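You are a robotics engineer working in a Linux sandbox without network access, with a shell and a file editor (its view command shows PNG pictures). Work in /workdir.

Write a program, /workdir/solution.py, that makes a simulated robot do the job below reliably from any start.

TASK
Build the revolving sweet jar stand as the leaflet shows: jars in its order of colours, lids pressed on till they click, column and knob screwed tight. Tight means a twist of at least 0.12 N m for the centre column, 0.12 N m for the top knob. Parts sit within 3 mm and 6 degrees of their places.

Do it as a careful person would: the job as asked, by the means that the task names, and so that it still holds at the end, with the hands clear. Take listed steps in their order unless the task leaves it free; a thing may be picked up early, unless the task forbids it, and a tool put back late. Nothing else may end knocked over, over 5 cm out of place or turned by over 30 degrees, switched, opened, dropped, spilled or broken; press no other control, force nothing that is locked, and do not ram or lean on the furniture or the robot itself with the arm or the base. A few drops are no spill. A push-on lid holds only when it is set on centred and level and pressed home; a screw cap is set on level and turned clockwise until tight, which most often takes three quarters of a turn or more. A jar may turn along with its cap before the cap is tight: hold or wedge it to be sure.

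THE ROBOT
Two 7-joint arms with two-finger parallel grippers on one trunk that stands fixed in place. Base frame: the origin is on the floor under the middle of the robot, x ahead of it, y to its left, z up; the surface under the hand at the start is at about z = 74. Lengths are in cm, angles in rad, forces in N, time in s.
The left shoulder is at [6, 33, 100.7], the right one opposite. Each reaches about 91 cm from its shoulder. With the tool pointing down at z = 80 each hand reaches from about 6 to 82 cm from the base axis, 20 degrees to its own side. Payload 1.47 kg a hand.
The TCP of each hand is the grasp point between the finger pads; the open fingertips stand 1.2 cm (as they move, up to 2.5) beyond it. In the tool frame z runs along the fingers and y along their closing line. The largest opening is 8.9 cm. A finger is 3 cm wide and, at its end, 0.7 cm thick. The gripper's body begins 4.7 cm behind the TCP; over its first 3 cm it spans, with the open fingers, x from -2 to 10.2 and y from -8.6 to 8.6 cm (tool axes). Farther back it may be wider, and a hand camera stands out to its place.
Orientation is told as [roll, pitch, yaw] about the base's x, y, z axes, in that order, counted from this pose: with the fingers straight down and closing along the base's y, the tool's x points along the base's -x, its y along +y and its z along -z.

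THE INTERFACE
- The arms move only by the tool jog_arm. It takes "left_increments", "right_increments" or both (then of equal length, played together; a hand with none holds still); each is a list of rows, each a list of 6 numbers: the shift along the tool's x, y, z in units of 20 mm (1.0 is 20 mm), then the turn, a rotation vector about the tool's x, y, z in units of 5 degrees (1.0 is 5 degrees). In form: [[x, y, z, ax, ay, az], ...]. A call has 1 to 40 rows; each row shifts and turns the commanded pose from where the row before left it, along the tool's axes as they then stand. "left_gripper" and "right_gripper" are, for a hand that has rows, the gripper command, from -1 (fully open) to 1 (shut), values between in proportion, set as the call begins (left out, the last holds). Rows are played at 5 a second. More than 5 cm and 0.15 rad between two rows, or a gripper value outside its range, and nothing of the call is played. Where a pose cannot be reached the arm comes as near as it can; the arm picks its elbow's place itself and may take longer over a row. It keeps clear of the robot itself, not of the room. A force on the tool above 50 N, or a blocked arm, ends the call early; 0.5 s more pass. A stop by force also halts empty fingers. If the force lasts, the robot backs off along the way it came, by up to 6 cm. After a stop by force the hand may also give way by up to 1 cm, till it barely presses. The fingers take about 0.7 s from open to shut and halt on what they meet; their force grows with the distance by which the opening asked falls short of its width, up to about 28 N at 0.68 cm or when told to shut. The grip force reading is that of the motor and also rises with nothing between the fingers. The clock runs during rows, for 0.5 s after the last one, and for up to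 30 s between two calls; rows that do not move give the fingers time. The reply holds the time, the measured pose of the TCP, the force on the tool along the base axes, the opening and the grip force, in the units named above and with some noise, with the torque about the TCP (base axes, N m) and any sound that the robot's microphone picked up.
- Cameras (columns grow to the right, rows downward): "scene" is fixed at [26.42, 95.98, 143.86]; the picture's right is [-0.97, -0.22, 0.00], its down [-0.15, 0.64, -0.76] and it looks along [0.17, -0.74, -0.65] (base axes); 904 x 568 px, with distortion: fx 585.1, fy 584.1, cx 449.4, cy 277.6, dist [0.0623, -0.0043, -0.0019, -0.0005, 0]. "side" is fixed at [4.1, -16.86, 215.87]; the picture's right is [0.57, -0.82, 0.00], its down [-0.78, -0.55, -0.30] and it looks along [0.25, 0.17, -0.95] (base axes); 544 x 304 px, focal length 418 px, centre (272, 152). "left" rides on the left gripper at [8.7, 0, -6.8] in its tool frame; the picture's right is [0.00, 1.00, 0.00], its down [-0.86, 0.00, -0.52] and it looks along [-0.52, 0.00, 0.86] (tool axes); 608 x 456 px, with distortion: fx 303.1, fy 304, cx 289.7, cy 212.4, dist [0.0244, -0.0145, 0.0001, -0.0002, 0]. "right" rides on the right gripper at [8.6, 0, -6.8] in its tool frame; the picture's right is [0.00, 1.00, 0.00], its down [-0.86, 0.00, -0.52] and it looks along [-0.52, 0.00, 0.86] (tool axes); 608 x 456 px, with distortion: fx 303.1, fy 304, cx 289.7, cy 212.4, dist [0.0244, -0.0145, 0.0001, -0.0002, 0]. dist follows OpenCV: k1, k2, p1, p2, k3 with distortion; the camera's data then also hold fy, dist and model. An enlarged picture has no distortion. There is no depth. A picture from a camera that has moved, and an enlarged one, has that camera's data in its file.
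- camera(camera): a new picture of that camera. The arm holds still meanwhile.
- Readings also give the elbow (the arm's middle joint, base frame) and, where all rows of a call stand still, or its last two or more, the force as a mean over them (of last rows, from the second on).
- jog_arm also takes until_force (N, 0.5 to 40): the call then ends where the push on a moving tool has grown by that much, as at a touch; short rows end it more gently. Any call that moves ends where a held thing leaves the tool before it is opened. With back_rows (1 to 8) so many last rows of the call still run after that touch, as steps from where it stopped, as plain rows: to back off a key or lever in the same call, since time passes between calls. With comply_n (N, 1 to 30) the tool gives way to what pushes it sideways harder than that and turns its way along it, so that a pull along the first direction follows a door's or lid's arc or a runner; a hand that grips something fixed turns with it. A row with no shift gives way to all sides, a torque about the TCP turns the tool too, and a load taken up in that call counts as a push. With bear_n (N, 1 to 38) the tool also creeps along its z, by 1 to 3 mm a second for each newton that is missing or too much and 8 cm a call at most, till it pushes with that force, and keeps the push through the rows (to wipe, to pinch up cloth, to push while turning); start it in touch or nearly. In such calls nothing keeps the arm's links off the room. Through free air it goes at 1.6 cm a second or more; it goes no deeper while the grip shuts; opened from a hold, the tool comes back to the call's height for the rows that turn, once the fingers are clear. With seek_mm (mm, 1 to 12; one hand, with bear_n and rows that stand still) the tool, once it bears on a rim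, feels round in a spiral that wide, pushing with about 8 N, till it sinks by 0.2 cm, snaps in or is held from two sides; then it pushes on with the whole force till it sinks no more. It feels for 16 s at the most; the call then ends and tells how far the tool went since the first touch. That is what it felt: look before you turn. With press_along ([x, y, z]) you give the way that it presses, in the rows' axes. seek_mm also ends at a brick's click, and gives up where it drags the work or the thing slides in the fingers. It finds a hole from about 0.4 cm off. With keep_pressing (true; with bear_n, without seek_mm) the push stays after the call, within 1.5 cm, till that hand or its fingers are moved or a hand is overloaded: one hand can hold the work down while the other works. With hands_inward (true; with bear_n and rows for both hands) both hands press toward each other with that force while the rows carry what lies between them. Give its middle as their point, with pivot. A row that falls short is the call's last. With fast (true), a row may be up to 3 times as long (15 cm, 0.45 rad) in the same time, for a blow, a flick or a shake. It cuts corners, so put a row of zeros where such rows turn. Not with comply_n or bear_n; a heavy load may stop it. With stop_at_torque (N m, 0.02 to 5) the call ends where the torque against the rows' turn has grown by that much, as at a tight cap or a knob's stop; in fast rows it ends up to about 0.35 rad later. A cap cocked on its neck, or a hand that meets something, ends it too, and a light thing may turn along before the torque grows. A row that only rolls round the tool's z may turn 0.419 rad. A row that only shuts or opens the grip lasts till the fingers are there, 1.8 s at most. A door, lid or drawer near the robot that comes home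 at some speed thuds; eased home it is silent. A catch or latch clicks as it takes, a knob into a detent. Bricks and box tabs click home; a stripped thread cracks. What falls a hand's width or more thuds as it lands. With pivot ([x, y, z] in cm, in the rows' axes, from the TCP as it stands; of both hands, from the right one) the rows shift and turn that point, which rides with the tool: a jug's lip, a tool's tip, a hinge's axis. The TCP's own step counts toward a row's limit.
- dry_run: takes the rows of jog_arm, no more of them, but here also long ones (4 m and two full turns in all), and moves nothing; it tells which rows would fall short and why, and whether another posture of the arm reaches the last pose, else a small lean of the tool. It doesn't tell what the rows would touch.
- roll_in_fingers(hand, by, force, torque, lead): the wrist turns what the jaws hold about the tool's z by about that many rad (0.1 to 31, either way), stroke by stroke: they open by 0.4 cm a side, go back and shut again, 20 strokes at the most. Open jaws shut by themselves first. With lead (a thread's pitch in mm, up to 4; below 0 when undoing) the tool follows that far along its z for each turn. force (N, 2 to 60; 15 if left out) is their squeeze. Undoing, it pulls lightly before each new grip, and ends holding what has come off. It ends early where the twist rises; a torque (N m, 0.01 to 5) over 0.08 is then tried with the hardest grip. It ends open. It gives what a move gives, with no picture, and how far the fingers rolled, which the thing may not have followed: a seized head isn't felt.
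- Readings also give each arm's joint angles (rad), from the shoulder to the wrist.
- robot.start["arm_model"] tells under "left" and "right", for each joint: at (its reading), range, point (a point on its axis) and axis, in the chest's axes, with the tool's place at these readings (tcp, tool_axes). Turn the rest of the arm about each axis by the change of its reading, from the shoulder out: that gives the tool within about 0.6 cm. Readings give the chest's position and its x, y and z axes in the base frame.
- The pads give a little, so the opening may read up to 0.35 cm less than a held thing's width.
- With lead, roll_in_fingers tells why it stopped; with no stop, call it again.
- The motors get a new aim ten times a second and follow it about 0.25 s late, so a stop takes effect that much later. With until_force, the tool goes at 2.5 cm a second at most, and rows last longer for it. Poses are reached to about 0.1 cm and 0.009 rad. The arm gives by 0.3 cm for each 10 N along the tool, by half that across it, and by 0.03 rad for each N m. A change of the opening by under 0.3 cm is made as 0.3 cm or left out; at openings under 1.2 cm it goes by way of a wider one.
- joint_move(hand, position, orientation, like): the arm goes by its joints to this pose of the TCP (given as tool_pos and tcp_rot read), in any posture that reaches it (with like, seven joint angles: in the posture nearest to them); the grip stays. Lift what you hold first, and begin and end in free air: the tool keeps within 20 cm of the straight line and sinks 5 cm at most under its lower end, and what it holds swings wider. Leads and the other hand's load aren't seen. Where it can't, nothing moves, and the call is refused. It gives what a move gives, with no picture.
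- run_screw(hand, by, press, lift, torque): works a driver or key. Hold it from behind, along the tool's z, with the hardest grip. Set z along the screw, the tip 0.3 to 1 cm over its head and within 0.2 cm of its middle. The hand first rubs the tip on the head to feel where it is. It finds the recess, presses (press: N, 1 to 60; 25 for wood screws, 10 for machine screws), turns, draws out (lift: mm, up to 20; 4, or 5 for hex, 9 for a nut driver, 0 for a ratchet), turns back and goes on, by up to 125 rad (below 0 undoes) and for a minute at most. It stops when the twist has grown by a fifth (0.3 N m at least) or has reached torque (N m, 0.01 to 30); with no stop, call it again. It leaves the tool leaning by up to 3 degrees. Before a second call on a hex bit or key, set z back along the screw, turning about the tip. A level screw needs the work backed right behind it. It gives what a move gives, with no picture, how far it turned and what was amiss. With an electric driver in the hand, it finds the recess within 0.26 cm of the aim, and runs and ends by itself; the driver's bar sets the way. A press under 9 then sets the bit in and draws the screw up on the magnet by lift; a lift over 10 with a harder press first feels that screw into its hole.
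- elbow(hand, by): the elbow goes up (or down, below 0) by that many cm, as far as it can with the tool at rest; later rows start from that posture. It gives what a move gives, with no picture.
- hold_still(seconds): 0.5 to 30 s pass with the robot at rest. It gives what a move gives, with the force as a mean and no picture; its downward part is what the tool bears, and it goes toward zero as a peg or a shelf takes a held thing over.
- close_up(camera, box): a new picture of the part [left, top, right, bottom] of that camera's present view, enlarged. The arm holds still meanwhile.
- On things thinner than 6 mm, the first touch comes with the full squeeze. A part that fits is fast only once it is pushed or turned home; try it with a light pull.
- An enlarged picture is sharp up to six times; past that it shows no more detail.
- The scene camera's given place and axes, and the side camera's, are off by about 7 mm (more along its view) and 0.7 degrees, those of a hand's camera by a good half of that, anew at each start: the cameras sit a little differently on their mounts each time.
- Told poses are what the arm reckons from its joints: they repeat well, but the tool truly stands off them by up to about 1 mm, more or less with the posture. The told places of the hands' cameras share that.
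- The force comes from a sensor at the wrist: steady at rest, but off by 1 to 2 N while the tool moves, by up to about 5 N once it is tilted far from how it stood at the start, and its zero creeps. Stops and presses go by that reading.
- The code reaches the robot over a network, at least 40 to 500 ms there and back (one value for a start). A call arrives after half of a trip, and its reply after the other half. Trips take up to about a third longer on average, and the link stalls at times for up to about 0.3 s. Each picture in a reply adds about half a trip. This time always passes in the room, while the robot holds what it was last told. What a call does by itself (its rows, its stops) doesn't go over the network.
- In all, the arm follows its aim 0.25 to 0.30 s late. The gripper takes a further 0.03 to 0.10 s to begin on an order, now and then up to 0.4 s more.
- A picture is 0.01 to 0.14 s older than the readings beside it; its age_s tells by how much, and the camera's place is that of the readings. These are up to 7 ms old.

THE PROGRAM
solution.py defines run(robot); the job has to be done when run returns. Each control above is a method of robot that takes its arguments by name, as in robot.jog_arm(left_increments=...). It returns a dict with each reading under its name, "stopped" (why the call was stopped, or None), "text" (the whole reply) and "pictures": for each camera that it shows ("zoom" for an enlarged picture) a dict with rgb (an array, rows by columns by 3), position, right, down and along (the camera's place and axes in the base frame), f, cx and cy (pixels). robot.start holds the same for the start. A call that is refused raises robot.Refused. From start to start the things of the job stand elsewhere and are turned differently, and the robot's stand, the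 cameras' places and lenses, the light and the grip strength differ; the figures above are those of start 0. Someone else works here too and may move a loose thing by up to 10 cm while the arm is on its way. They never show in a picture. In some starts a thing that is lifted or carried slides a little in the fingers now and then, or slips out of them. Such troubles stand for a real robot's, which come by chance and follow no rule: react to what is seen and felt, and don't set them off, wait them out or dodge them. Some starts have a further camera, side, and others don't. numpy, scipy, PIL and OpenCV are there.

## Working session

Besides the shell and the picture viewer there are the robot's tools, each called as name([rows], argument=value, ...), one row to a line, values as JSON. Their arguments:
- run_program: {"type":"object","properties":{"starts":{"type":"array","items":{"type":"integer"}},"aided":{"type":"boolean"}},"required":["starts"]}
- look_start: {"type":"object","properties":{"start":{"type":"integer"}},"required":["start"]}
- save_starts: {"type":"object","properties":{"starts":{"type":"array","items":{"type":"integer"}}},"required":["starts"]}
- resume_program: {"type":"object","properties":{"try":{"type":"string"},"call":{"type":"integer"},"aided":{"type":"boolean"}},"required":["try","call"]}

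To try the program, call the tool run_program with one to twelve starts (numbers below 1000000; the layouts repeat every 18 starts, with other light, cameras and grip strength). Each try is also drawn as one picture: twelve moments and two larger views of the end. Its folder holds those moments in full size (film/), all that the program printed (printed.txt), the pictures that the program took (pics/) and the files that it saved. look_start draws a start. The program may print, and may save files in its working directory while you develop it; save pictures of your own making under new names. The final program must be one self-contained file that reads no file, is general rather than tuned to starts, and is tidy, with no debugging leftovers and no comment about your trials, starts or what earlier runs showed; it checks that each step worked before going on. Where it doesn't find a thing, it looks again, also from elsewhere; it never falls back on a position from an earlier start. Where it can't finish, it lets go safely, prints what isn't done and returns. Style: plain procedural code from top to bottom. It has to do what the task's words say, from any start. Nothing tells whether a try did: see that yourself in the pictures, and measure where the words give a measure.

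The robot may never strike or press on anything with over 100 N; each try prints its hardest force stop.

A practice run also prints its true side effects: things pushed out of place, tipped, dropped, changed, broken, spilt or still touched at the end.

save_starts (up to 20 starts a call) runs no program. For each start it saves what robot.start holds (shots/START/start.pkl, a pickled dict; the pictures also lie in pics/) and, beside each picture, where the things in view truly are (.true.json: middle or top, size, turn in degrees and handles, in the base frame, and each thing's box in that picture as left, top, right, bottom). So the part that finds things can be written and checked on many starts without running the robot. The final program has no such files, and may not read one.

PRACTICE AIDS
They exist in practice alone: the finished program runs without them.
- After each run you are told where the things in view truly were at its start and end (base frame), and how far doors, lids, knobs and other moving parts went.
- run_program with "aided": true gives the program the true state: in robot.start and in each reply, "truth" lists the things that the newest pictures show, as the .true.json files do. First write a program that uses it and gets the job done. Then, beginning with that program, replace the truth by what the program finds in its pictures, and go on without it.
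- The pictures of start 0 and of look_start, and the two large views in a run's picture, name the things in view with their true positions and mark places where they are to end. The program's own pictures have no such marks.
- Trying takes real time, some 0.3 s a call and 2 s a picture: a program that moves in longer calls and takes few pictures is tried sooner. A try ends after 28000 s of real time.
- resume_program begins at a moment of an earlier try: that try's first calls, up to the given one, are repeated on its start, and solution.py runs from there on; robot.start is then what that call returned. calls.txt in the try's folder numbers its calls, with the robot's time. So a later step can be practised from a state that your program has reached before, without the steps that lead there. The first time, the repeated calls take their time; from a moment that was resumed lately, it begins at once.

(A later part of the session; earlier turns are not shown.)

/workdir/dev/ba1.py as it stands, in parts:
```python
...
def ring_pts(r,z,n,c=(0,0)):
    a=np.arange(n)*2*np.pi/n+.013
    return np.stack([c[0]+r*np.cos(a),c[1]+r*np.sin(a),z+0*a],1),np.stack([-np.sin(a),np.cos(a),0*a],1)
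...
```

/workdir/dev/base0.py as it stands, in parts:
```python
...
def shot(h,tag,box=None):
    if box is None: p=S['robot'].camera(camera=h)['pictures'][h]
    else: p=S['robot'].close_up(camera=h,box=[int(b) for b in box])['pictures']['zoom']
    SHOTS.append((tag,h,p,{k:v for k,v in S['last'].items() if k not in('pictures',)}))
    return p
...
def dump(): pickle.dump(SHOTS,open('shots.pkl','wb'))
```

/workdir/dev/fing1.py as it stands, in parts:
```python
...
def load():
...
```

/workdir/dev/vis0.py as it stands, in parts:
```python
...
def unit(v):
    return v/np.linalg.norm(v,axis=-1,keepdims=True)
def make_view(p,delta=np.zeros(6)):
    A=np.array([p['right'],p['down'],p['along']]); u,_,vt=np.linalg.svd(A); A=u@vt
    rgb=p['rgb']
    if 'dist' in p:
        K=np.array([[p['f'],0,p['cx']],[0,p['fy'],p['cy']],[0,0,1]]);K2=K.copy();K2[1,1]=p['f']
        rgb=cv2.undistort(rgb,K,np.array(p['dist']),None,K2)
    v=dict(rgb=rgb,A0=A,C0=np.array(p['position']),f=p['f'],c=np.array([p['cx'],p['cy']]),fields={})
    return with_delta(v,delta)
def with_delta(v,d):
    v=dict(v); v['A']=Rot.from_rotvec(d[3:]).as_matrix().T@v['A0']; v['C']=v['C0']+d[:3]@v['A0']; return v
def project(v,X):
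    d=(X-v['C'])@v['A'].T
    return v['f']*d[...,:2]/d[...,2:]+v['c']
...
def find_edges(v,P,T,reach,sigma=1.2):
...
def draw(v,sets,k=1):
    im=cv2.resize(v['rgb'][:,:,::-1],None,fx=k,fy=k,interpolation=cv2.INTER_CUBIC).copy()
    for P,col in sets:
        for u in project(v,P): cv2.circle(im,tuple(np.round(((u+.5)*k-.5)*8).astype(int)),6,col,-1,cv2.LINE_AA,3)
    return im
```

```bash
cd /workdir; cat > dev/geo1.py <<'EOF'
import sys,pickle; sys.path.insert(0,'/workdir/dev')
from ba1 import *
np.set_printoptions(suppress=True,linewidth=200,precision=3)
L=np.load('dev/L.npy')
def seg(a,b,n=12):
    a,b=np.array(a,float),np.array(b,float); return np.linspace(a,b,n),np.tile(unit(b-a),(n,1))
def pts(L,s):
    a=[seg(l[0]*[1,s,1],l[1]*[1,s,1],n) for l,n in zip(L,[24,20,14,8,12])]
    return np.vstack([x[0] for x in a]),np.vstack([x[1] for x in a])
F={t:p for t,h,p,r in pickle.load(open('runs/005_start0/shots.pkl','rb')) if h=='left'}
vs=[]
for t in('fingL','fingR'):
    v=make_view(F[t]); v['A0']=np.array([[0,1,0],[-.8559,0,-.5171],[-.5171,0,.8559]]); v['C0']=np.array([8.682,.085,-6.75]); vs.append(v)
y=np.array([.43,.17,-.29,.003,.005,-.002])
for reach in (10,6,4,3):
    obs=[(v,pts(L,s)[0])+find_edges(with_delta(v,y),*pts(L,s),reach) for v,s in zip(vs,(-1,1))]
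    def res(y): return np.concatenate([w*((project(with_delta(v,y),P)-e)*n).sum(1) for v,P,e,n,w in obs]+[y*[.5,.5,.3,40,40,40]])
    y=least_squares(res,y,loss='soft_l1',f_scale=.3,x_scale='jac').x
print(y); np.save('dev/d0.npy',y)
S={t:make_view(p,y) for t,h,p,r in pickle.load(open('runs/004_start0/shots.pkl','rb'))}
def warp(t,o,w,z0,z1,k):
    v=S[t]; o=np.array(o,float); d=o-v['C']; d[2]=0; d/=np.linalg.norm(d); e=np.array([d[1],-d[0],0])
    r=np.arange(-w,w,1/k); z=np.arange(z1,z0,-1/k)
    uv=project(v,o+r[None,:,None]*e+z[:,None,None]*np.array([0,0,1.])).astype(np.float32)
    return cv2.remap(v['rgb'][:,:,::-1],uv,None,cv2.INTER_CUBIC)
G={'jar':([50.2,61.9,74],[(2.0,6.2,0),(1.75,6.2,0),(2.0,5.3,1),(2.6,4.7,1),(2.62,3.6,1),(2.62,1.6,1),(2.6,.2,1)]),
'lid':([66.2,32.1,74],[(2.35,1.2,0),(2.35,0,1),(.55,2.6,0),(.9,2.3,1),(.7,1.2,1)]),
'bearing':([44.5,2.7,74],[(1.5,1,0),(.67,1,0),(.55,.85,0),(1.5,.7,1),(1.5,0,1)]),
'hub':([47.5,39.1,74],[(1.3,3,0),(.55,3,0),(1.3,.3,1)]),
'column':([58.3,21,74],[(1.6,0,1),(1.6,1.6,1),(1.6,7.4,0),(1.6,7.0,1),(.3,12.6,0),(1.2,1.6,1),(.5,11.3,1)])}
ims=[]
for t,(o,cs) in G.items():
    v=S[t]; x=np.r_[o[:2],np.array([c[:2] for c in cs]).ravel()]; x0=x.copy()
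    def mod(x):
        A=[ring_pts(r,z,90) for r,z in x[2:].reshape(-1,2)]
        return np.vstack([a[0] for a in A])+[x[0],x[1],74],np.vstack([a[1] for a in A])
    a=np.arange(90)*2*np.pi/90; d=unit((v['C']-o)[:2]); front=np.cos(a)*d[0]+np.sin(a)*d[1]>.15
    ok=np.concatenate([front if c[2] else np.ones(90,bool) for c in cs])
    for reach in (14,10,6,4,3):
        e,n,w=find_edges(v,*mod(x),reach,1.5); w=w*ok
        def res(x): return np.r_[w*((project(v,mod(x)[0])-e)*n).sum(1),(x-x0)[:2]*30,(x-x0)[2:]*10,(x-x0)[3]*(1000 if t!='column' else 0),(x-x0)[11]*1000 if t=='column' else 0]
        x=least_squares(res,x,loss='soft_l1',f_scale=1).x
    print(t,x[:2]-o[:2],x[2:].reshape(-1,2).round(2).tolist())
    ims.append(draw(v,[(mod(x)[0][ok],(255,0,0))]))
v=S['carrier']; o=np.array([47.5,39.1,74]); x=np.array([47.5,39.1,9.4,.3,5.9,np.radians(-96+45),3.05,1.1,2.85,1.1,2.7,.3]); x0=x.copy()
def mod(x):
    A=[ring_pts(x[2],x[3],150),ring_pts(1.3,3,30),ring_pts(.55,3,20)]
    for k in range(4):
        c=x[4]*np.array([np.cos(x[5]+k*np.pi/2),np.sin(x[5]+k*np.pi/2)])
        A+=[ring_pts(x[6],x[7],50,c),ring_pts(x[8],x[9],50,c)]
    return np.vstack([a[0] for a in A])+[x[0],x[1],74],np.vstack([a[1] for a in A])
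for reach in (10,6,4,3,2):
    e,n,w=find_edges(v,*mod(x),reach,1.)
    def res(x): return np.r_[w*((project(v,mod(x)[0])-e)*n).sum(1),(x-x0)*5]
    x=least_squares(res,x,loss='soft_l1',f_scale=1).x
print(x,np.degrees(x[5])); ims.append(draw(v,[(mod(x)[0],(255,0,0))]))
ims=[cv2.resize(i,(608,454))[::-1,::-1] for i in ims]
cv2.imwrite('v/a.png',np.vstack([np.hstack(ims[:3]),np.hstack(ims[3:])]))
EOF
python3 dev/geo1.py
```

```text
[ 0.463  0.269 -0.434  0.007  0.008 -0.005]
jar [-0.088 -0.141] [[1.77, 6.2], [1.77, 6.2], [2.0, 5.3], [2.59, 4.66], [2.63, 3.78], [2.49, 1.58], [2.58, 0.13]]
lid [-0.457 -0.036] [[2.3, 1.2], [2.29, 0.19], [0.58, 2.78], [0.87, 2.47], [0.68, 1.34]]
bearing [-0.205  0.049] [[1.49, 1.0], [0.6, 1.06], [0.59, 1.06], [1.49, 1.01], [1.49, 0.32]]
hub [-0.215 -0.059] [[1.29, 3.0], [0.54, 2.99], [1.23, 0.32]]
column [-0.183 -0.009] [[1.57, -0.02], [1.57, 1.82], [1.57, 7.34], [1.56, 6.95], [0.28, 12.6], [1.18, 1.41], [0.5, 11.39]]
[47.338 39.066  9.368  0.363  6.035 -0.899  2.995  1.084  2.859  1.233  2.7    0.3  ] -51.508536102536425
```

View /workdir/v/a.png

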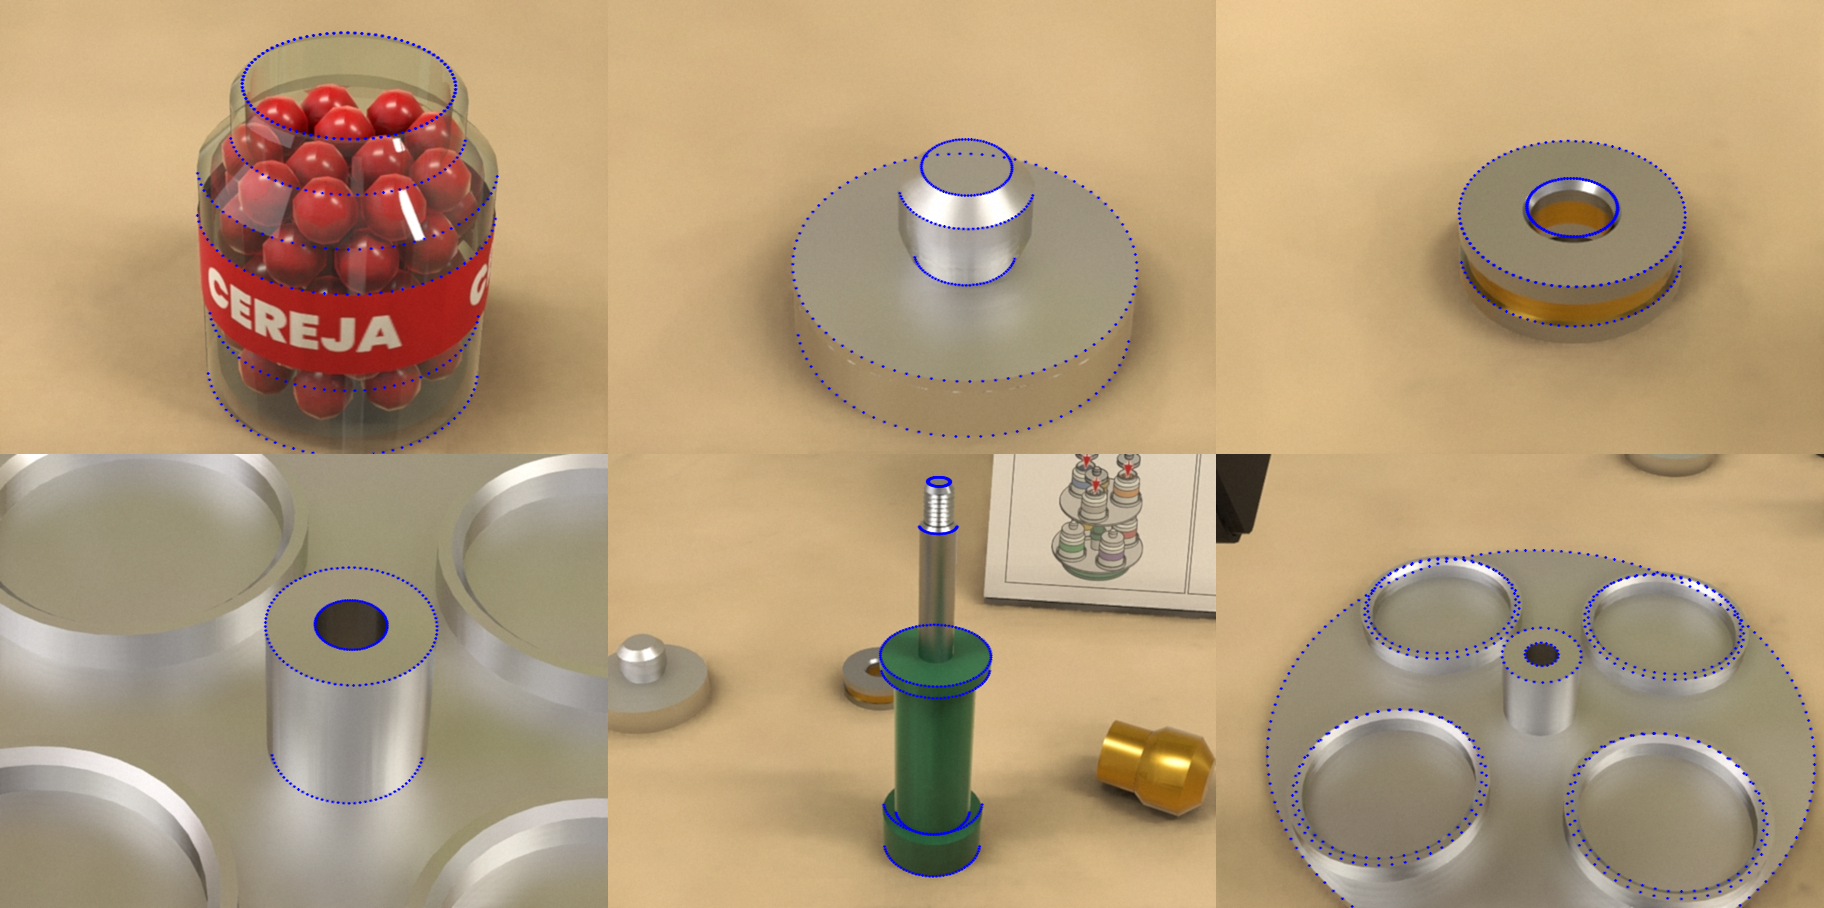

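```bash
cd /workdir; mkdir -p src; cat > src/a_const.py <<'EOF'
"""Builds the revolving sweet jar stand. Lengths in cm, angles in rad, forces in N."""
import cv2
import numpy as np
from scipy.optimize import least_squares
from scipy.spatial.transform import Rotation

EX, EY, EZ = np.eye(3)
UPRIGHT = np.eye(3)
TOOL_DOWN = np.diag([-1.0, 1.0, -1.0])
FULL_GAP = 8.88

# Straight edges of the open +y finger in the tool frame; the other finger is its mirror image.
FINGER_EDGES = [
    ((-1.442, 4.440, 0.70), (-1.444, 4.441, -3.20), 24),
    ((-1.100, 4.433, 1.048), (1.100, 4.430, 1.046), 20),
    ((1.614, 5.125, 0.85), (1.619, 5.125, -0.10), 14),
    ((1.428, 4.750, 1.144), (1.428, 5.100, 1.144), 8),
    ((0.806, 5.824, -0.50), (0.810, 5.826, -1.30), 12),
]

# The parts are turned shapes. profile: (radius, height) outline of the solid;
# circles: edges that show in a picture; sides: walls whose silhouettes show.
SHAPES = {
    'foot': dict(
        profile=[(0, 0), (7.2, 0), (7.2, .8), (1.6, 2.0), (1.6, 2.4), (.5, 2.4), (.5, 6.4), (.4, 6.5),
                 (.4, 7.45), (.3, 7.6), (0, 7.6)],
        circles=[(7.19, .8), (1.59, 2.35), (.305, 7.6)],
        sides=[(.49, 2.9, .49, 6.2), (.41, 6.6, .41, 7.3)]),
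    'bearing': dict(
        profile=[(.55, 0), (1.5, 0), (1.5, 1), (.68, 1), (.55, .87)],
        circles=[(1.49, 1.0), (.67, 1.0)],
        sides=[]),
    'large carrier': dict(
        profile=[(.55, 0), (9.4, 0), (9.4, .3), (1.3, .3), (1.3, 3), (.55, 3)],
        circles=[(9.38, .3), (1.29, 3.0), (.54, 3.0)],
        sides=[(1.29, .8, 1.29, 2.8)], rings=(4, 6.0)),
    'small carrier': dict(
        profile=[(.55, 0), (8.5, 0), (8.5, .3), (1.3, .3), (1.3, 3), (.55, 3)],
        circles=[(8.48, .3), (1.29, 3.0), (.54, 3.0)],
        sides=[(1.29, .8, 1.29, 2.8)], rings=(3, 5.1)),
    'column': dict(
        profile=[(0, 0), (1.6, 0), (1.6, 1.8), (1.2, 1.8), (1.2, 7.0), (1.6, 7.0), (1.6, 7.4), (.5, 7.4),
                 (.5, 11.4), (.4, 11.5), (.4, 12.45), (.3, 12.6), (0, 12.6)],
        circles=[(1.59, 0), (1.59, 1.8), (1.59, 7.0), (1.59, 7.4), (.305, 12.6)],
        sides=[(1.59, .1, 1.59, 1.7), (1.19, 2.0, 1.19, 6.8), (.49, 7.7, .49, 11.2), (.41, 11.6, .41, 12.3)]),
    'knob': dict(
        profile=[(0, 0), (1.1, 0), (1.1, 1.3), (1.38, 1.7), (1.38, 2.8), (.8, 3.5), (0, 3.5)],
        circles=[(1.09, 0), (1.09, 1.3), (1.36, 2.8), (.78, 3.5)],
        sides=[(1.09, .1, 1.09, 1.2), (1.36, 1.8, 1.36, 2.7), (1.28, 2.9, .86, 3.4)]),
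    'jar': dict(
        profile=[(0, 0), (2.6, 0), (2.6, 4.7), (2.0, 5.3), (2.0, 6.2), (1.75, 6.2), (1.75, 5.2), (0, 5.2)],
        circles=[(2.62, 1.8), (2.62, 3.8), (1.99, 6.2), (1.77, 6.2)],
        sides=[(2.6, .4, 2.6, 4.6), (2.0, 5.4, 2.0, 6.1)]),
    'lid': dict(
        profile=[(0, 0), (2.35, 0), (2.35, 1.0), (.7, 1.15), (.9, 1.7), (.9, 2.3), (.58, 2.6), (0, 2.6)],
        circles=[(2.33, 1.0), (.89, 2.3), (.58, 2.6)],
        sides=[]),
}
RING_CIRCLES = [(2.95, 1.1)]

S = {}  # what the program knows at the moment: readings, calibration, places of things


class Trouble(Exception):
    """A step could not be done."""
EOF
cat > src/b_geom.py <<'EOF'


# ---------------------------------------------------------------- geometry

def unit(v):
    return v / np.maximum(np.linalg.norm(v, axis=-1, keepdims=True), 1e-9)


def turn(vector):
    return Rotation.from_rotvec(vector).as_matrix()


def turn_between(Ra, Rb):
    """Rotation vector, in the base frame, that takes Ra to Rb."""
    return Rotation.from_matrix(Rb @ Ra.T).as_rotvec()


def heading(angle):
    return np.array([np.cos(angle), np.sin(angle), 0.0])


def bearing_of(v):
    return np.arctan2(v[1], v[0])


def apart(a, b):
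    return float(np.hypot(a[0] - b[0], a[1] - b[1]))


def wrap(angle, period=2 * np.pi):
    return (angle + period / 2) % period - period / 2


def tool_axes(side, lean=0.0, toward=0.0):
    """Fingers down with the camera at the bearing `side`, then leant toward the bearing `toward`."""
    return turn(np.cross(EZ, heading(toward)) * lean) @ turn(EZ * (side + np.pi)) @ TOOL_DOWN


def tip_length(gap):
    """How far the fingertips stand beyond the TCP at this opening."""
    return np.sqrt(5.5 ** 2 - (3.5465 - (FULL_GAP - gap) / 2) ** 2) - 3.0


def thing(kind, origin, axes=UPRIGHT, **more):
    return dict(kind=kind, o=np.array(origin, float), R=axes, **more)


def height_of(kind):
    return max(z for _, z in SHAPES[kind]['profile'])


def radius_of(kind):
    return max(r for r, _ in SHAPES[kind]['profile'])


def middle_of(part):
    return part['o'] + part['R'][:, 2] * height_of(part['kind']) / 2


def ring_offsets(kind):
    """Middles of a carrier's rings in its own frame, anticlockwise from above."""
    count, radius = SHAPES[kind].get('rings', (0, 0))
    return [radius * heading(2 * np.pi * k / count) for k in range(count)]


def circle(r, z, count, middle=np.zeros(3)):
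    a = (np.arange(count) + 0.3) * 2 * np.pi / count
    return (middle + np.stack([r * np.cos(a), r * np.sin(a), z + 0 * a], 1),
            np.stack([-np.sin(a), np.cos(a), 0 * a], 1))


def segment(a, b, count):
    a, b = np.array(a, float), np.array(b, float)
    return np.linspace(a, b, count), np.tile(unit(b - a), (count, 1))


def joined(curves):
    return np.vstack([c[0] for c in curves]), np.vstack([c[1] for c in curves])


def hull_points(part):
    """Points all over a part's surface, in the base frame."""
    points = [circle(r, z, 12)[0] for r, z in SHAPES[part['kind']]['profile']]
    return part['o'] + np.vstack(points) @ part['R'].T
EOF
cat > src/c_vision.py <<'EOF'


# ---------------------------------------------------------------- pictures

def picture_axes(picture):
    u, _, vt = np.linalg.svd(np.array([picture['right'], picture['down'], picture['along']]))
    return u @ vt


def plain_view(picture):
    """A picture without distortion, with its camera's told place."""
    rgb = np.ascontiguousarray(picture['rgb'][..., :3])
    if 'dist' in picture:
        lens = np.array([[picture['f'], 0, picture['cx']], [0, picture['fy'], picture['cy']], [0, 0, 1]])
        square = lens.copy()
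        square[1, 1] = picture['f']
        rgb = cv2.undistort(rgb, lens, np.array(picture['dist'], float), None, square)
    return dict(rgb=rgb, f=picture['f'], c=np.array([picture['cx'], picture['cy']]), slopes={},
                C=np.array(picture['position'], float), A=picture_axes(picture))


def nudged(view, offset):
    """The view with its camera shifted and turned, both along the camera's own axes."""
    return dict(view, C=view['C'] + offset[:3] @ view['A'], A=turn(offset[3:]).T @ view['A'])


def project(view, points):
    d = (points - view['C']) @ view['A'].T
    return view['f'] * d[..., :2] / np.maximum(d[..., 2:], 0.5) + view['c']


def hand_view(hand, picture):
    """A hand camera's picture with the corrected camera, the tool's pose and where the fingers hide things."""
    arm, view = S[hand], plain_view(picture)
    R = view['A'].T @ arm['mount axes']
    p = view['C'] - R @ arm['mount']
    view = dict(nudged(view, arm['offset']), p=p, R=R, hand=hand)
    view['fingers'] = np.zeros(view['rgb'].shape[:2], np.uint8)
    for box in finger_boxes(gap(hand)):
        corners = project(view, p + box @ R.T)
        cv2.fillConvexPoly(view['fingers'], cv2.convexHull(np.round(corners).astype(np.int32)), 1)
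    return view


def finger_boxes(opening):
    """Corners of boxes round the fingers and their links, in the tool frame."""
    y, tip = opening / 2, tip_length(opening)
    sizes = [(1.7, y - .08, y + .8, tip + .05, tip - 5.0), (1.1, y + .5, y + 1.5, tip - 1.3, tip - 5.0),
             (1.5, y + .1, y + 3.0, tip - 4.2, tip - 6.2), (1.5, y + .5, y + 4.4, tip - 5.6, tip - 7.5)]
    return [np.array([(x, side * v, z) for x in (-w, w) for v in (y0, y1) for z in (z0, z1)])
            for w, y0, y1, z0, z1 in sizes for side in (1, -1)]


def look(hand, points=None, margin=0.0):
    """A new picture of a hand's camera: all of it, or enlarged to show these points and a margin."""
    if points is None:
        return hand_view(hand, S['robot'].camera(camera=hand)['pictures'][hand])
    arm = S[hand]
    p, R = pose(hand)
    camera = nudged(dict(arm['lens'], C=p + R @ arm['mount'], A=arm['mount axes'] @ R.T), arm['offset'])
    pixels = project(camera, points)
    pad = margin * camera['f'] / np.linalg.norm(points.mean(0) - camera['C'])
    low, high = pixels.min(0) - pad, pixels.max(0) + pad
    frame = arm['lens']['size']
    size = frame * np.clip(((high - low) / frame).max(), 0.2, 0.98)
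    corner = np.clip((low + high - size) / 2, 0, frame - size)
    box = [int(v) for v in (*corner, *(corner + size))]
    return hand_view(hand, S['robot'].close_up(camera=hand, box=box)['pictures']['zoom'])


def slopes(view, blur):
    """Gradients of brightness and hue, and the size that grain alone gives them."""
    if blur not in view['slopes']:
        logs = np.log(view['rgb'].astype(np.float32) + 12)
        tones = np.dstack([logs.mean(2), 2 * (logs[..., 0] - logs[..., 1]), 2 * (logs[..., 1] - logs[..., 2])])
        tones = cv2.GaussianBlur(tones, (0, 0), blur)
        gx, gy = (cv2.Sobel(tones, -1, i, 1 - i) * (blur * 2.5 / 8) for i in (1, 0))
        grain = float(np.percentile(np.linalg.norm(gx[::4, ::4], axis=2), 40))
        view['slopes'][blur] = gx, gy, max(grain, 0.008)
    return view['slopes'][blur]


def edge_weight(slope, grain):
    return np.clip((slope - 1.5 * grain) / (slope + 1.5 * grain + 0.03), 0, 1)


def image_normals(view, points, tangents):
    pixels = project(view, points)
    along = unit(project(view, points + 0.01 * tangents) - pixels)
    return pixels, np.stack([along[:, 1], -along[:, 0]], 1)


def find_edges(view, points, tangents, reach):
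    """For each model point the nearest clear edge across it: pixel, normal and weight."""
    gx, gy, grain = slopes(view, 1.2)
    pixels, normals = image_normals(view, points, tangents)
    steps = np.arange(-reach, reach + 0.1, 0.5)
    grid = (pixels[:, None] + steps[None, :, None] * normals[:, None]).astype(np.float32)
    slope = np.linalg.norm(cv2.remap(gx, grid, None, cv2.INTER_LINEAR) * normals[:, None, :1]
                           + cv2.remap(gy, grid, None, cv2.INTER_LINEAR) * normals[:, None, 1:], axis=2)
    inner = slope[:, 1:-1]
    merit = (inner > slope[:, :-2]) & (inner >= slope[:, 2:])
    merit = merit * edge_weight(inner, grain) * np.exp(-0.5 * (steps[1:-1] / (0.6 * reach)) ** 2)
    rows, best = np.arange(len(points)), merit.argmax(1) + 1
    a, b, c = (slope[rows, best + k] for k in (-1, 0, 1))
    weights = np.where(merit.max(1) > 0, edge_weight(b, grain), 0)
    offsets = np.where(weights > 0, steps[best] + 0.25 * (a - c) / np.minimum(a - 2 * b + c, -1e-6), 0)
    return pixels + offsets[:, None] * normals, normals, weights


def edge_maps(view, blur):
    """How clear an edge each pixel has, for eight directions of its normal."""
    key = ('maps', blur)
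    if key not in view['slopes']:
        gx, gy, grain = slopes(view, blur)
        xx, xy, yy = (gx * gx).sum(2), (gx * gy).sum(2), (gy * gy).sum(2)
        maps = []
        for angle in np.arange(8) * np.pi / 8:
            c, s = np.float32(np.cos(angle)), np.float32(np.sin(angle))
            across = np.sqrt(np.maximum(c * c * xx + 2 * c * s * xy + s * s * yy, 0))
            along = np.sqrt(np.maximum(s * s * xx - 2 * c * s * xy + c * c * yy, 0))
            maps.append(edge_weight(across, grain) * np.clip(1 - along / (across + 1e-6), 0, 1))
        view['slopes'][key] = np.array(maps)
    return view['slopes'][key]


def best_shift(view, points, tangents, reach, blur):
    """The shift in pixels, up to `reach`, that lays the model best on the picture's edges, and its merit."""
    maps, reach = edge_maps(view, blur), int(np.ceil(reach))
    pixels, normals = image_normals(view, points, tangents)
    bins = np.round(np.arctan2(normals[:, 1], normals[:, 0]) * 8 / np.pi).astype(int) % 8
    total = np.zeros((2 * reach + 1, 2 * reach + 1), np.float32)
    rows, cols = maps.shape[1:]
    for (u, v), k in zip(np.round(pixels).astype(int) - reach, bins):
        u0, v0, u1, v1 = max(u, 0), max(v, 0), min(u + 2 * reach + 1, cols), min(v + 2 * reach + 1, rows)
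        if u1 > u0 and v1 > v0:
            total[v0 - v:v1 - v, u0 - u:u1 - u] += maps[k, v0:v1, u0:u1]
    v, u = np.unravel_index(total.argmax(), total.shape)
    return np.array([u - reach, v - reach], float), float(total.max()) / len(points)


def hidden_by(part, points, eye):
    """Which of these points the part hides from the eye."""
    shape = SHAPES[part['kind']]
    if 'section' not in shape:
        corners = np.array(shape['profile']) * 100
        section = np.zeros((int(corners[:, 1].max()) + 3, int(corners[:, 0].max()) + 3), np.uint8)
        cv2.fillPoly(section, [np.round(corners + [0, 1]).astype(np.int32)], 1)
        shape['section'] = cv2.erode(section, np.ones((5, 5), np.uint8))
    section = shape['section']
    points, eye = (points - part['o']) @ part['R'], (eye - part['o']) @ part['R']
    steps = np.r_[np.arange(0.05, 1, 0.05), np.arange(1, 22, 0.15)]
    path = points[:, None] + steps[None, :, None] * unit(eye - points)[:, None]
    r = np.minimum(np.hypot(path[..., 0], path[..., 1]) * 100 + 0.5, section.shape[1] - 1).astype(int)
    z = np.clip(path[..., 2] * 100 + 1.5, 0, section.shape[0] - 1).astype(int)
    return section[z, r].any(1)


def outline(view, part, others=()):
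    """Points and tangents of the edges of a part that this view can show, in the base frame."""
    shape = SHAPES[part['kind']]
    eye = (view['C'] - part['o']) @ part['R']
    curves = [circle(r, z, int(16 + 22 * r ** 0.75)) for r, z in shape['circles']]
    curves += [circle(r, z, 48, middle) for middle in ring_offsets(part['kind']) for r, z in RING_CIRCLES]
    for r0, z0, r1, z1 in shape['sides']:
        cosine = (r0 + (r1 - r0) / (z1 - z0) * (eye[2] - z0)) / max(np.hypot(eye[0], eye[1]), 1e-6)
        if abs(cosine) < 0.9:
            for side in (1, -1):
                out = heading(bearing_of(eye) + side * np.arccos(cosine))
                curves.append(segment(r0 * out + z0 * EZ, r1 * out + z1 * EZ, int(3 + 4 * (z1 - z0))))
    points, tangents = joined(curves)
    points, tangents = part['o'] + points @ part['R'].T, tangents @ part['R'].T
    pixels = np.round(project(view, points)).astype(int)
    keep = ((pixels >= 4) & (pixels < np.array(view['rgb'].shape[1::-1]) - 4)).all(1)
    keep[keep] = view['fingers'][pixels[keep, 1], pixels[keep, 0]] == 0
    for body in (part, *others):
        keep[keep] = ~hidden_by(body, points[keep], view['C'])
    return points[keep], tangents[keep]


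def fit(view, part, shifts, turns=(), span=1.0, others=(), pivot=None):
    """Lays a part's edges on the picture.

    shifts and turns are the ways in which the part may have moved, each as long as it is likely to
    be; the first two shifts are searched `span` far. The result's score is the share of its edges seen.
    """
    shifts, turns = np.array(shifts, float), np.array(turns, float).reshape(-1, 3)
    pivot = middle_of(part) if pivot is None else pivot

    def moved(points, x):
        return (points - pivot) @ turn(x[len(shifts):] @ turns).T + pivot + x[:len(shifts)] @ shifts

    def placed(x):
        return dict(part, o=moved(part['o'], x), R=turn(x[len(shifts):] @ turns) @ part['R'])

    x = np.zeros(len(shifts) + len(turns))
    scale = view['f'] / np.linalg.norm(middle_of(part) - view['C'])
    for reach, blur in ((span * scale, 2.5), (min(span, 0.4) * scale, 1.2)):
        points, tangents = outline(view, placed(x), others)
        if len(points) < 15:
            return dict(part, score=0.0)
        middle = points.mean(0)
        per_shift = (project(view, middle + 0.01 * shifts[:2]) - project(view, middle)).T / 0.01
        x[:2] += np.linalg.lstsq(per_shift, best_shift(view, points, tangents, reach, blur)[0], rcond=None)[0]
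    for reach in (9, 6, 4, 3, 3):
        points, tangents = outline(view, placed(x), others)
        if len(points) < 15:
            return dict(part, score=0.0)
        edges, normals, weights = find_edges(view, points, tangents, reach)
        rest = (points - pivot - x[:len(shifts)] @ shifts) @ turn(x[len(shifts):] @ turns) + pivot

        def misses(x):
            return ((project(view, moved(rest, x)) - edges) * normals).sum(1)

        x = least_squares(lambda x: np.r_[weights * misses(x), x], x, loss='soft_l1', f_scale=reach / 4,
                          max_nfev=12).x
    score = float(np.mean(np.minimum(weights / 0.3, 1) * (np.abs(misses(x)) < 1.5)))
    return dict(placed(x), score=score)


def calibrate(hand):
    """Finds how a hand's camera truly sits on its mount, from the edges of the open fingers."""
    arm = S[hand]
    wide = S['robot'].start['pictures'][hand]
    size = np.array(wide['rgb'].shape[1::-1], float)
    arm['lens'] = dict(f=wide['f'], c=np.array([wide['cx'], wide['cy']]), size=size)
    p, R = pose(hand)
    fingers = []
    for side, (left, right) in ((-1, (0.03, 0.46)), (1, (0.52, 0.95))):
        box = [int(v) for v in np.array([left, 0.5, right, 0.93]) * np.tile(size, 2)]
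        view = plain_view(S['robot'].close_up(camera=hand, box=box)['pictures']['zoom'])
        view.update(C=(view['C'] - p) @ R, A=view['A'] @ R)
        flip = np.array([1, side, 1])
        fingers.append((view, *joined([segment(flip * a, flip * b, n) for a, b, n in FINGER_EDGES])))
    arm['mount'], arm['mount axes'] = view['C'], view['A']

    def refined(offset, targets):
        def misses(offset):
            return np.concatenate([w * ((project(nudged(view, offset), points) - edges) * normals).sum(1)
                                   for (view, points, _), (edges, normals, w) in zip(fingers, targets)])
        usual = np.array([0.3, 0.3, 0.5, 0.005, 0.005, 0.005])
        offset = least_squares(lambda x: np.r_[misses(x), 0.25 * x / usual], offset, loss='soft_l1',
                               f_scale=0.4, x_scale=usual, max_nfev=20).x
        return offset, misses(offset)

    tries = []
    for depth in (0.0, -0.8, 0.8):
        offset, targets = np.array([0, 0, depth, 0, 0, 0.0]), []
        for view, points, tangents in fingers:
            view = nudged(view, offset)
            pixels, normals = image_normals(view, points, tangents)
            targets.append((pixels + best_shift(dark_only(view), points, tangents, 110, 2.5)[0], normals, 1.0))
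        offset, _ = refined(offset, targets)
        for reach in (12, 8, 5, 3, 3):
            targets = [find_edges(nudged(dark_only(view), offset), points, tangents, reach)
                       for view, points, tangents in fingers]
            offset, misses = refined(offset, targets)
        seen = np.concatenate([w for _, _, w in targets]) > 0.4
        tries.append((float(np.mean(seen & (np.abs(misses) < 0.5))), offset))
    score, arm['offset'] = max(tries, key=lambda t: t[0])
    return score


def dark_only(view):
    """The view in grey with all that is light made even, so that the black fingers stand out."""
    if 'dark' not in view['slopes']:
        grey = view['rgb'].max(2)
        level = 0.8 * np.percentile(grey, 75)
        view['slopes']['dark'] = np.dstack([np.minimum(grey, level).astype(np.uint8)] * 3), {}
    rgb, cache = view['slopes']['dark']
    return dict(view, rgb=rgb, slopes=cache)
EOF
cat > src/d_motion.py <<'EOF'


# ---------------------------------------------------------------- moving

def act(control, **arguments):
    S['reply'] = getattr(S['robot'], control)(**arguments)
    return S['reply']


def pose(hand):
    angles = S['reply'][hand + '_tcp_rot']
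    return np.array(S['reply'][hand + '_tool_pos'], float), Rotation.from_euler('xyz', angles).as_matrix() @ TOOL_DOWN


def gap(hand):
    return S['reply'][hand + '_finger_gap']


def force(hand):
    return np.array(S['reply'][hand + '_force'], float)


def aim(hand):
    """The pose last commanded, which the next rows start from; the measured one where they differ."""
    p, R = pose(hand)
    told_p, told_R = S[hand].get('aim', (p, R))
    if np.linalg.norm(p - told_p) > 0.07 or np.linalg.norm(turn_between(R, told_R)) > 0.007:
        return p, R
    return told_p, told_R


def line(start, end, step, twist=0.14):
    """Poses evenly spaced from after `start` to `end`."""
    (pa, Ra), (pb, Rb) = start, end
    swing = turn_between(Ra, Rb)
    count = int(max(1, np.ceil(np.linalg.norm(pb - pa) / step), np.ceil(np.linalg.norm(swing) / twist)))
    return [(pa + (pb - pa) * t, turn(swing * t) @ Ra) for t in np.arange(1, count + 1) / count]


def follow(hand, poses, opening=None, **options):
    """Plays these poses, a row each. Returns why it stopped, or None."""
    if opening is not None:
        options[hand + '_gripper'] = float(np.clip(1 - 2 * opening / FULL_GAP, -1, 1))
    p, R = aim(hand)
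    for first in range(0, len(poses), 40):
        rows = []
        for next_p, next_R in poses[first:first + 40]:
            shift, swing = (next_p - p) @ R / 2, turn_between(R, next_R) @ R / np.radians(5)
            rows.append([float(v) for v in (*shift, *swing)])
            p, R = next_p, next_R
        reply = act('jog_arm', **{hand + '_increments': rows}, **options)
        S[hand]['aim'] = p, R
        if reply['stopped']:
            return reply['stopped']
    return None


def move(hand, p, R=None, step=2.5, **options):
    start = aim(hand)
    return follow(hand, line(start, (p, start[1] if R is None else R), step), **options)


def shift(hand, by, **options):
    return move(hand, aim(hand)[0] + by, **options)


def set_fingers(hand, opening):
    follow(hand, [aim(hand)], opening=opening)


def shoulder(hand):
    return np.array(S['robot'].start['chest position']) + S['robot'].start['arm_model'][hand]['point'][0]


def wrist(hand, p, R):
    """With the elbow up: the wrist's distance from the shoulder, and the last joint's angle."""
    axis, base = R[:, 2], shoulder(hand)
    behind = p - 24.7 * axis
    forearm = behind - (base + 28 * EZ + 0.1 * (behind - base))
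    out = unit(forearm - axis * (forearm @ axis))
    roll = np.arctan2(np.cross(R[:, 0], out) @ axis, out @ R[:, 0])
    return float(np.linalg.norm(behind - 7.6 * out - base)), roll if hand == 'left' else -roll


def in_reach(hand, p, R):
    distance, roll = wrist(hand, p, R)
    return 18.0 < distance < 63.0 and abs(roll) < 2.65


def route(hand, end):
    """Poses to `end`, turning whichever way round keeps the last joint within its range."""
    (pa, Ra), (pb, Rb) = aim(hand), end
    x, y, z, w = Rotation.from_matrix(Rb @ Ra.T).as_quat()
    short = wrap(2 * np.arctan2(z, w))
    lean = turn_between(Ra, turn(-short * EZ) @ Rb)
    joint = S['reply'][hand + '_joint angles'][6]
    routes = []
    for yaw in (short, short - np.sign(short) * 2 * np.pi):
        count = int(2 + max(np.linalg.norm(pb - pa) / 3.0, (abs(yaw) + np.linalg.norm(lean)) / 0.14))
        poses = [(pa + (pb - pa) * t, turn(yaw * t * EZ) @ turn(lean * t) @ Ra) for t in np.linspace(0, 1, count)]
        rolls = np.unwrap([joint] + [wrist(hand, p, R)[1] for p, R in poses])
        routes.append((abs(rolls[-1]), poses[1:]))
    return min(routes, key=lambda r: r[0])[1]
EOF
cat > dev/debug.py <<'EOF'


# ======================= DEV ONLY
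import pickle, time
np.set_printoptions(suppress=True, linewidth=200, precision=2)
DBG = dict(n=0, calls=0, views=[])
_act, _fit, _hand_view = act, fit, hand_view
def log(*a): print('[%d|%.0fs]' % (DBG['calls'], S['reply']['time_s']), *a)
class Counted:
    def __init__(s, r): s._r = r
    def __getattr__(s, n):
        v = getattr(s._r, n)
        if n in ('start', 'Refused'): return v
        def f(**k):
            DBG['calls'] += 1
            return v(**k)
        return f
def act(control, **k):
    r = _act(control, **k)
    h = k.get('hand') or ('left' if 'left_increments' in k else 'right' if 'right_increments' in k else S.get('main', 'left'))
    skip = ('time_s', 'left_', 'right_', 'chest', 'left joints allow', 'right joints allow')
    extra = [l for l in r['text'].split('\n') if l and not l.startswith(skip)]
    opts = {a: b for a, b in k.items() if 'increments' not in a and a != 'hand'}
    log(control[:4], h[0], len(k.get(h + '_increments', [])), opts or '', r[h + '_tool_pos'], r[h + '_tcp_rot'], 'F', r[h + '_force'], 'T', r[h + '_ft_torque'], 'gap', r[h + '_finger_gap'], r[h + '_finger_force'], 'q7', r[h + '_joint angles'][6], 'el', round(r[h + '_elbow'][2]), extra or '')
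    return r
def hand_view(hand, picture):
    v = _hand_view(hand, picture); v['call'] = DBG['calls']
    return v
def overlay(view, parts, others=()):
    im = view['rgb'][:, :, ::-1].copy()
    for part, col in parts:
        for u in project(view, outline(view, part, others)[0]):
            cv2.circle(im, tuple(int(a) for a in np.round(u * 8)), 7, col, -1, cv2.LINE_AA, 3)
    return im
def fit(view, part, shifts, turns=(), span=1.0, others=(), pivot=None):
    r = _fit(view, part, shifts, turns, span, others, pivot)
    DBG['n'] += 1
    name = 'f%03d_c%d_%s' % (DBG['n'], view.get('call', 0), part['kind'].replace(' ', ''))
    log('fit', name, 'o', r['o'], 'd', r['o'] - part['o'], 'axis', r['R'][:, 2], 'yaw %.1f' % np.degrees(bearing_of(r['R'][:, 0])), 'score %.2f' % r['score'])
    im = overlay(view, [(r, (255, 0, 0))], others); cv2.putText(im, '%s %.2f' % (name, r['score']), (5, 20), 0, .6, (0, 0, 255), 2)
    cv2.imwrite(name + '.jpg', im, [cv2.IMWRITE_JPEG_QUALITY, 80])
    pickle.dump((dict({k: v for k, v in view.items() if k not in ('rgb', 'slopes', 'fingers')}, gap=gap(view['hand'])), part, shifts, turns, span, others, pivot, r), open(name + '.pkl', 'wb'))
    return r
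def truth(name=None):
    T = S['robot'].camera(camera='side' if 'side' in S['robot'].start['pictures'] else 'scene').get('truth', [])
    for t in T:
        if name and any(n in t['name'] for n in name): log('TRUTH', t['name'], t['centre'], t['yaw'], t['tilt'], t['foot_top_z'])
    return T
def begin(robot):
    S.clear(); S.update(robot=Counted(robot), reply=robot.start, left={}, right={}, table=74.0, main='left')
EOF
cat > dev/lib.py <<'EOF'
import sys,os,glob,pickle,json
import numpy as np, cv2
SRC=''.join(open(f).read() for f in sorted(glob.glob('/workdir/src/*.py')))
exec(SRC)
np.set_printoptions(suppress=True, linewidth=200, precision=3)
EOF
cat > dev/t_cal.py <<'EOF'
exec(open('/workdir/dev/lib.py').read())
import time
cal=pickle.load(open('dev/cal.pkl','rb'))
cal['005_start0','left']=(np.array([.435,.165,-.286,.003,.005,-.003]),0,0)
class Fake: pass
for (run,hand),(d,mp,mR) in cal.items():
    sh={t:(p,r) for t,h,p,r in pickle.load(open(f'runs/{run}/shots.pkl','rb')) if h==hand}
    rob=Fake(); rob.start={'pictures':{hand:sh['fing_w'][0]}}
    rob.close_up=lambda camera,box:{'pictures':{'zoom':sh['fingL' if box[0]<100 else 'fingR'][0]}}
    S.update(robot=rob,reply=sh['fingL'][1]); S[hand]={}
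    t=time.time(); sc=calibrate(hand); print(run,hand,round(sc,2),S[hand]['offset'],S[hand]['offset']-d,round(time.time()-t,2))
EOF
python3 dev/t_cal.py
```

```text
006_start12 left 0.93 [-0.693  0.22   0.07  -0.002 -0.001  0.006] [-0.039  0.002 -0.005 -0.001  0.     0.002] 0.23
006_start12 right 0.84 [ 0.085 -0.178 -1.016  0.001 -0.003  0.   ] [ 0.041 -0.019  0.087  0.    -0.003 -0.002] 0.2
006_start7 left 0.92 [-0.186  0.177 -0.173 -0.003 -0.     0.006] [-0.034 -0.081  0.003 -0.003  0.003  0.001] 0.21
006_start7 right 0.91 [ 0.063  0.267  0.284  0.002 -0.011 -0.   ] [ 0.064  0.168 -0.111  0.001 -0.003  0.   ] 0.2
006_start30 left 0.94 [-0.279  0.081 -0.103 -0.007  0.005 -0.001] [-0.13  -0.032  0.053  0.     0.005  0.   ] 0.19
006_start30 right 0.85 [-0.459  0.242  0.287  0.001 -0.002  0.002] [ 0.052 -0.    -0.008 -0.003 -0.    -0.004] 0.2
006_start25 left 0.92 [ 0.219  0.104 -0.725  0.007 -0.007  0.003] [-0.053 -0.011 -0.058 -0.003  0.004  0.   ] 0.21
006_start25 right 0.92 [-0.037  0.292  0.298 -0.002  0.001 -0.003] [ 0.023 -0.005  0.069 -0.001 -0.002  0.   ] 0.19
005_start0 left 0.66 [ 0.425  0.279 -0.422  0.006  0.011 -0.007] [-0.01   0.114 -0.136  0.003  0.006 -0.004] 0.22
```

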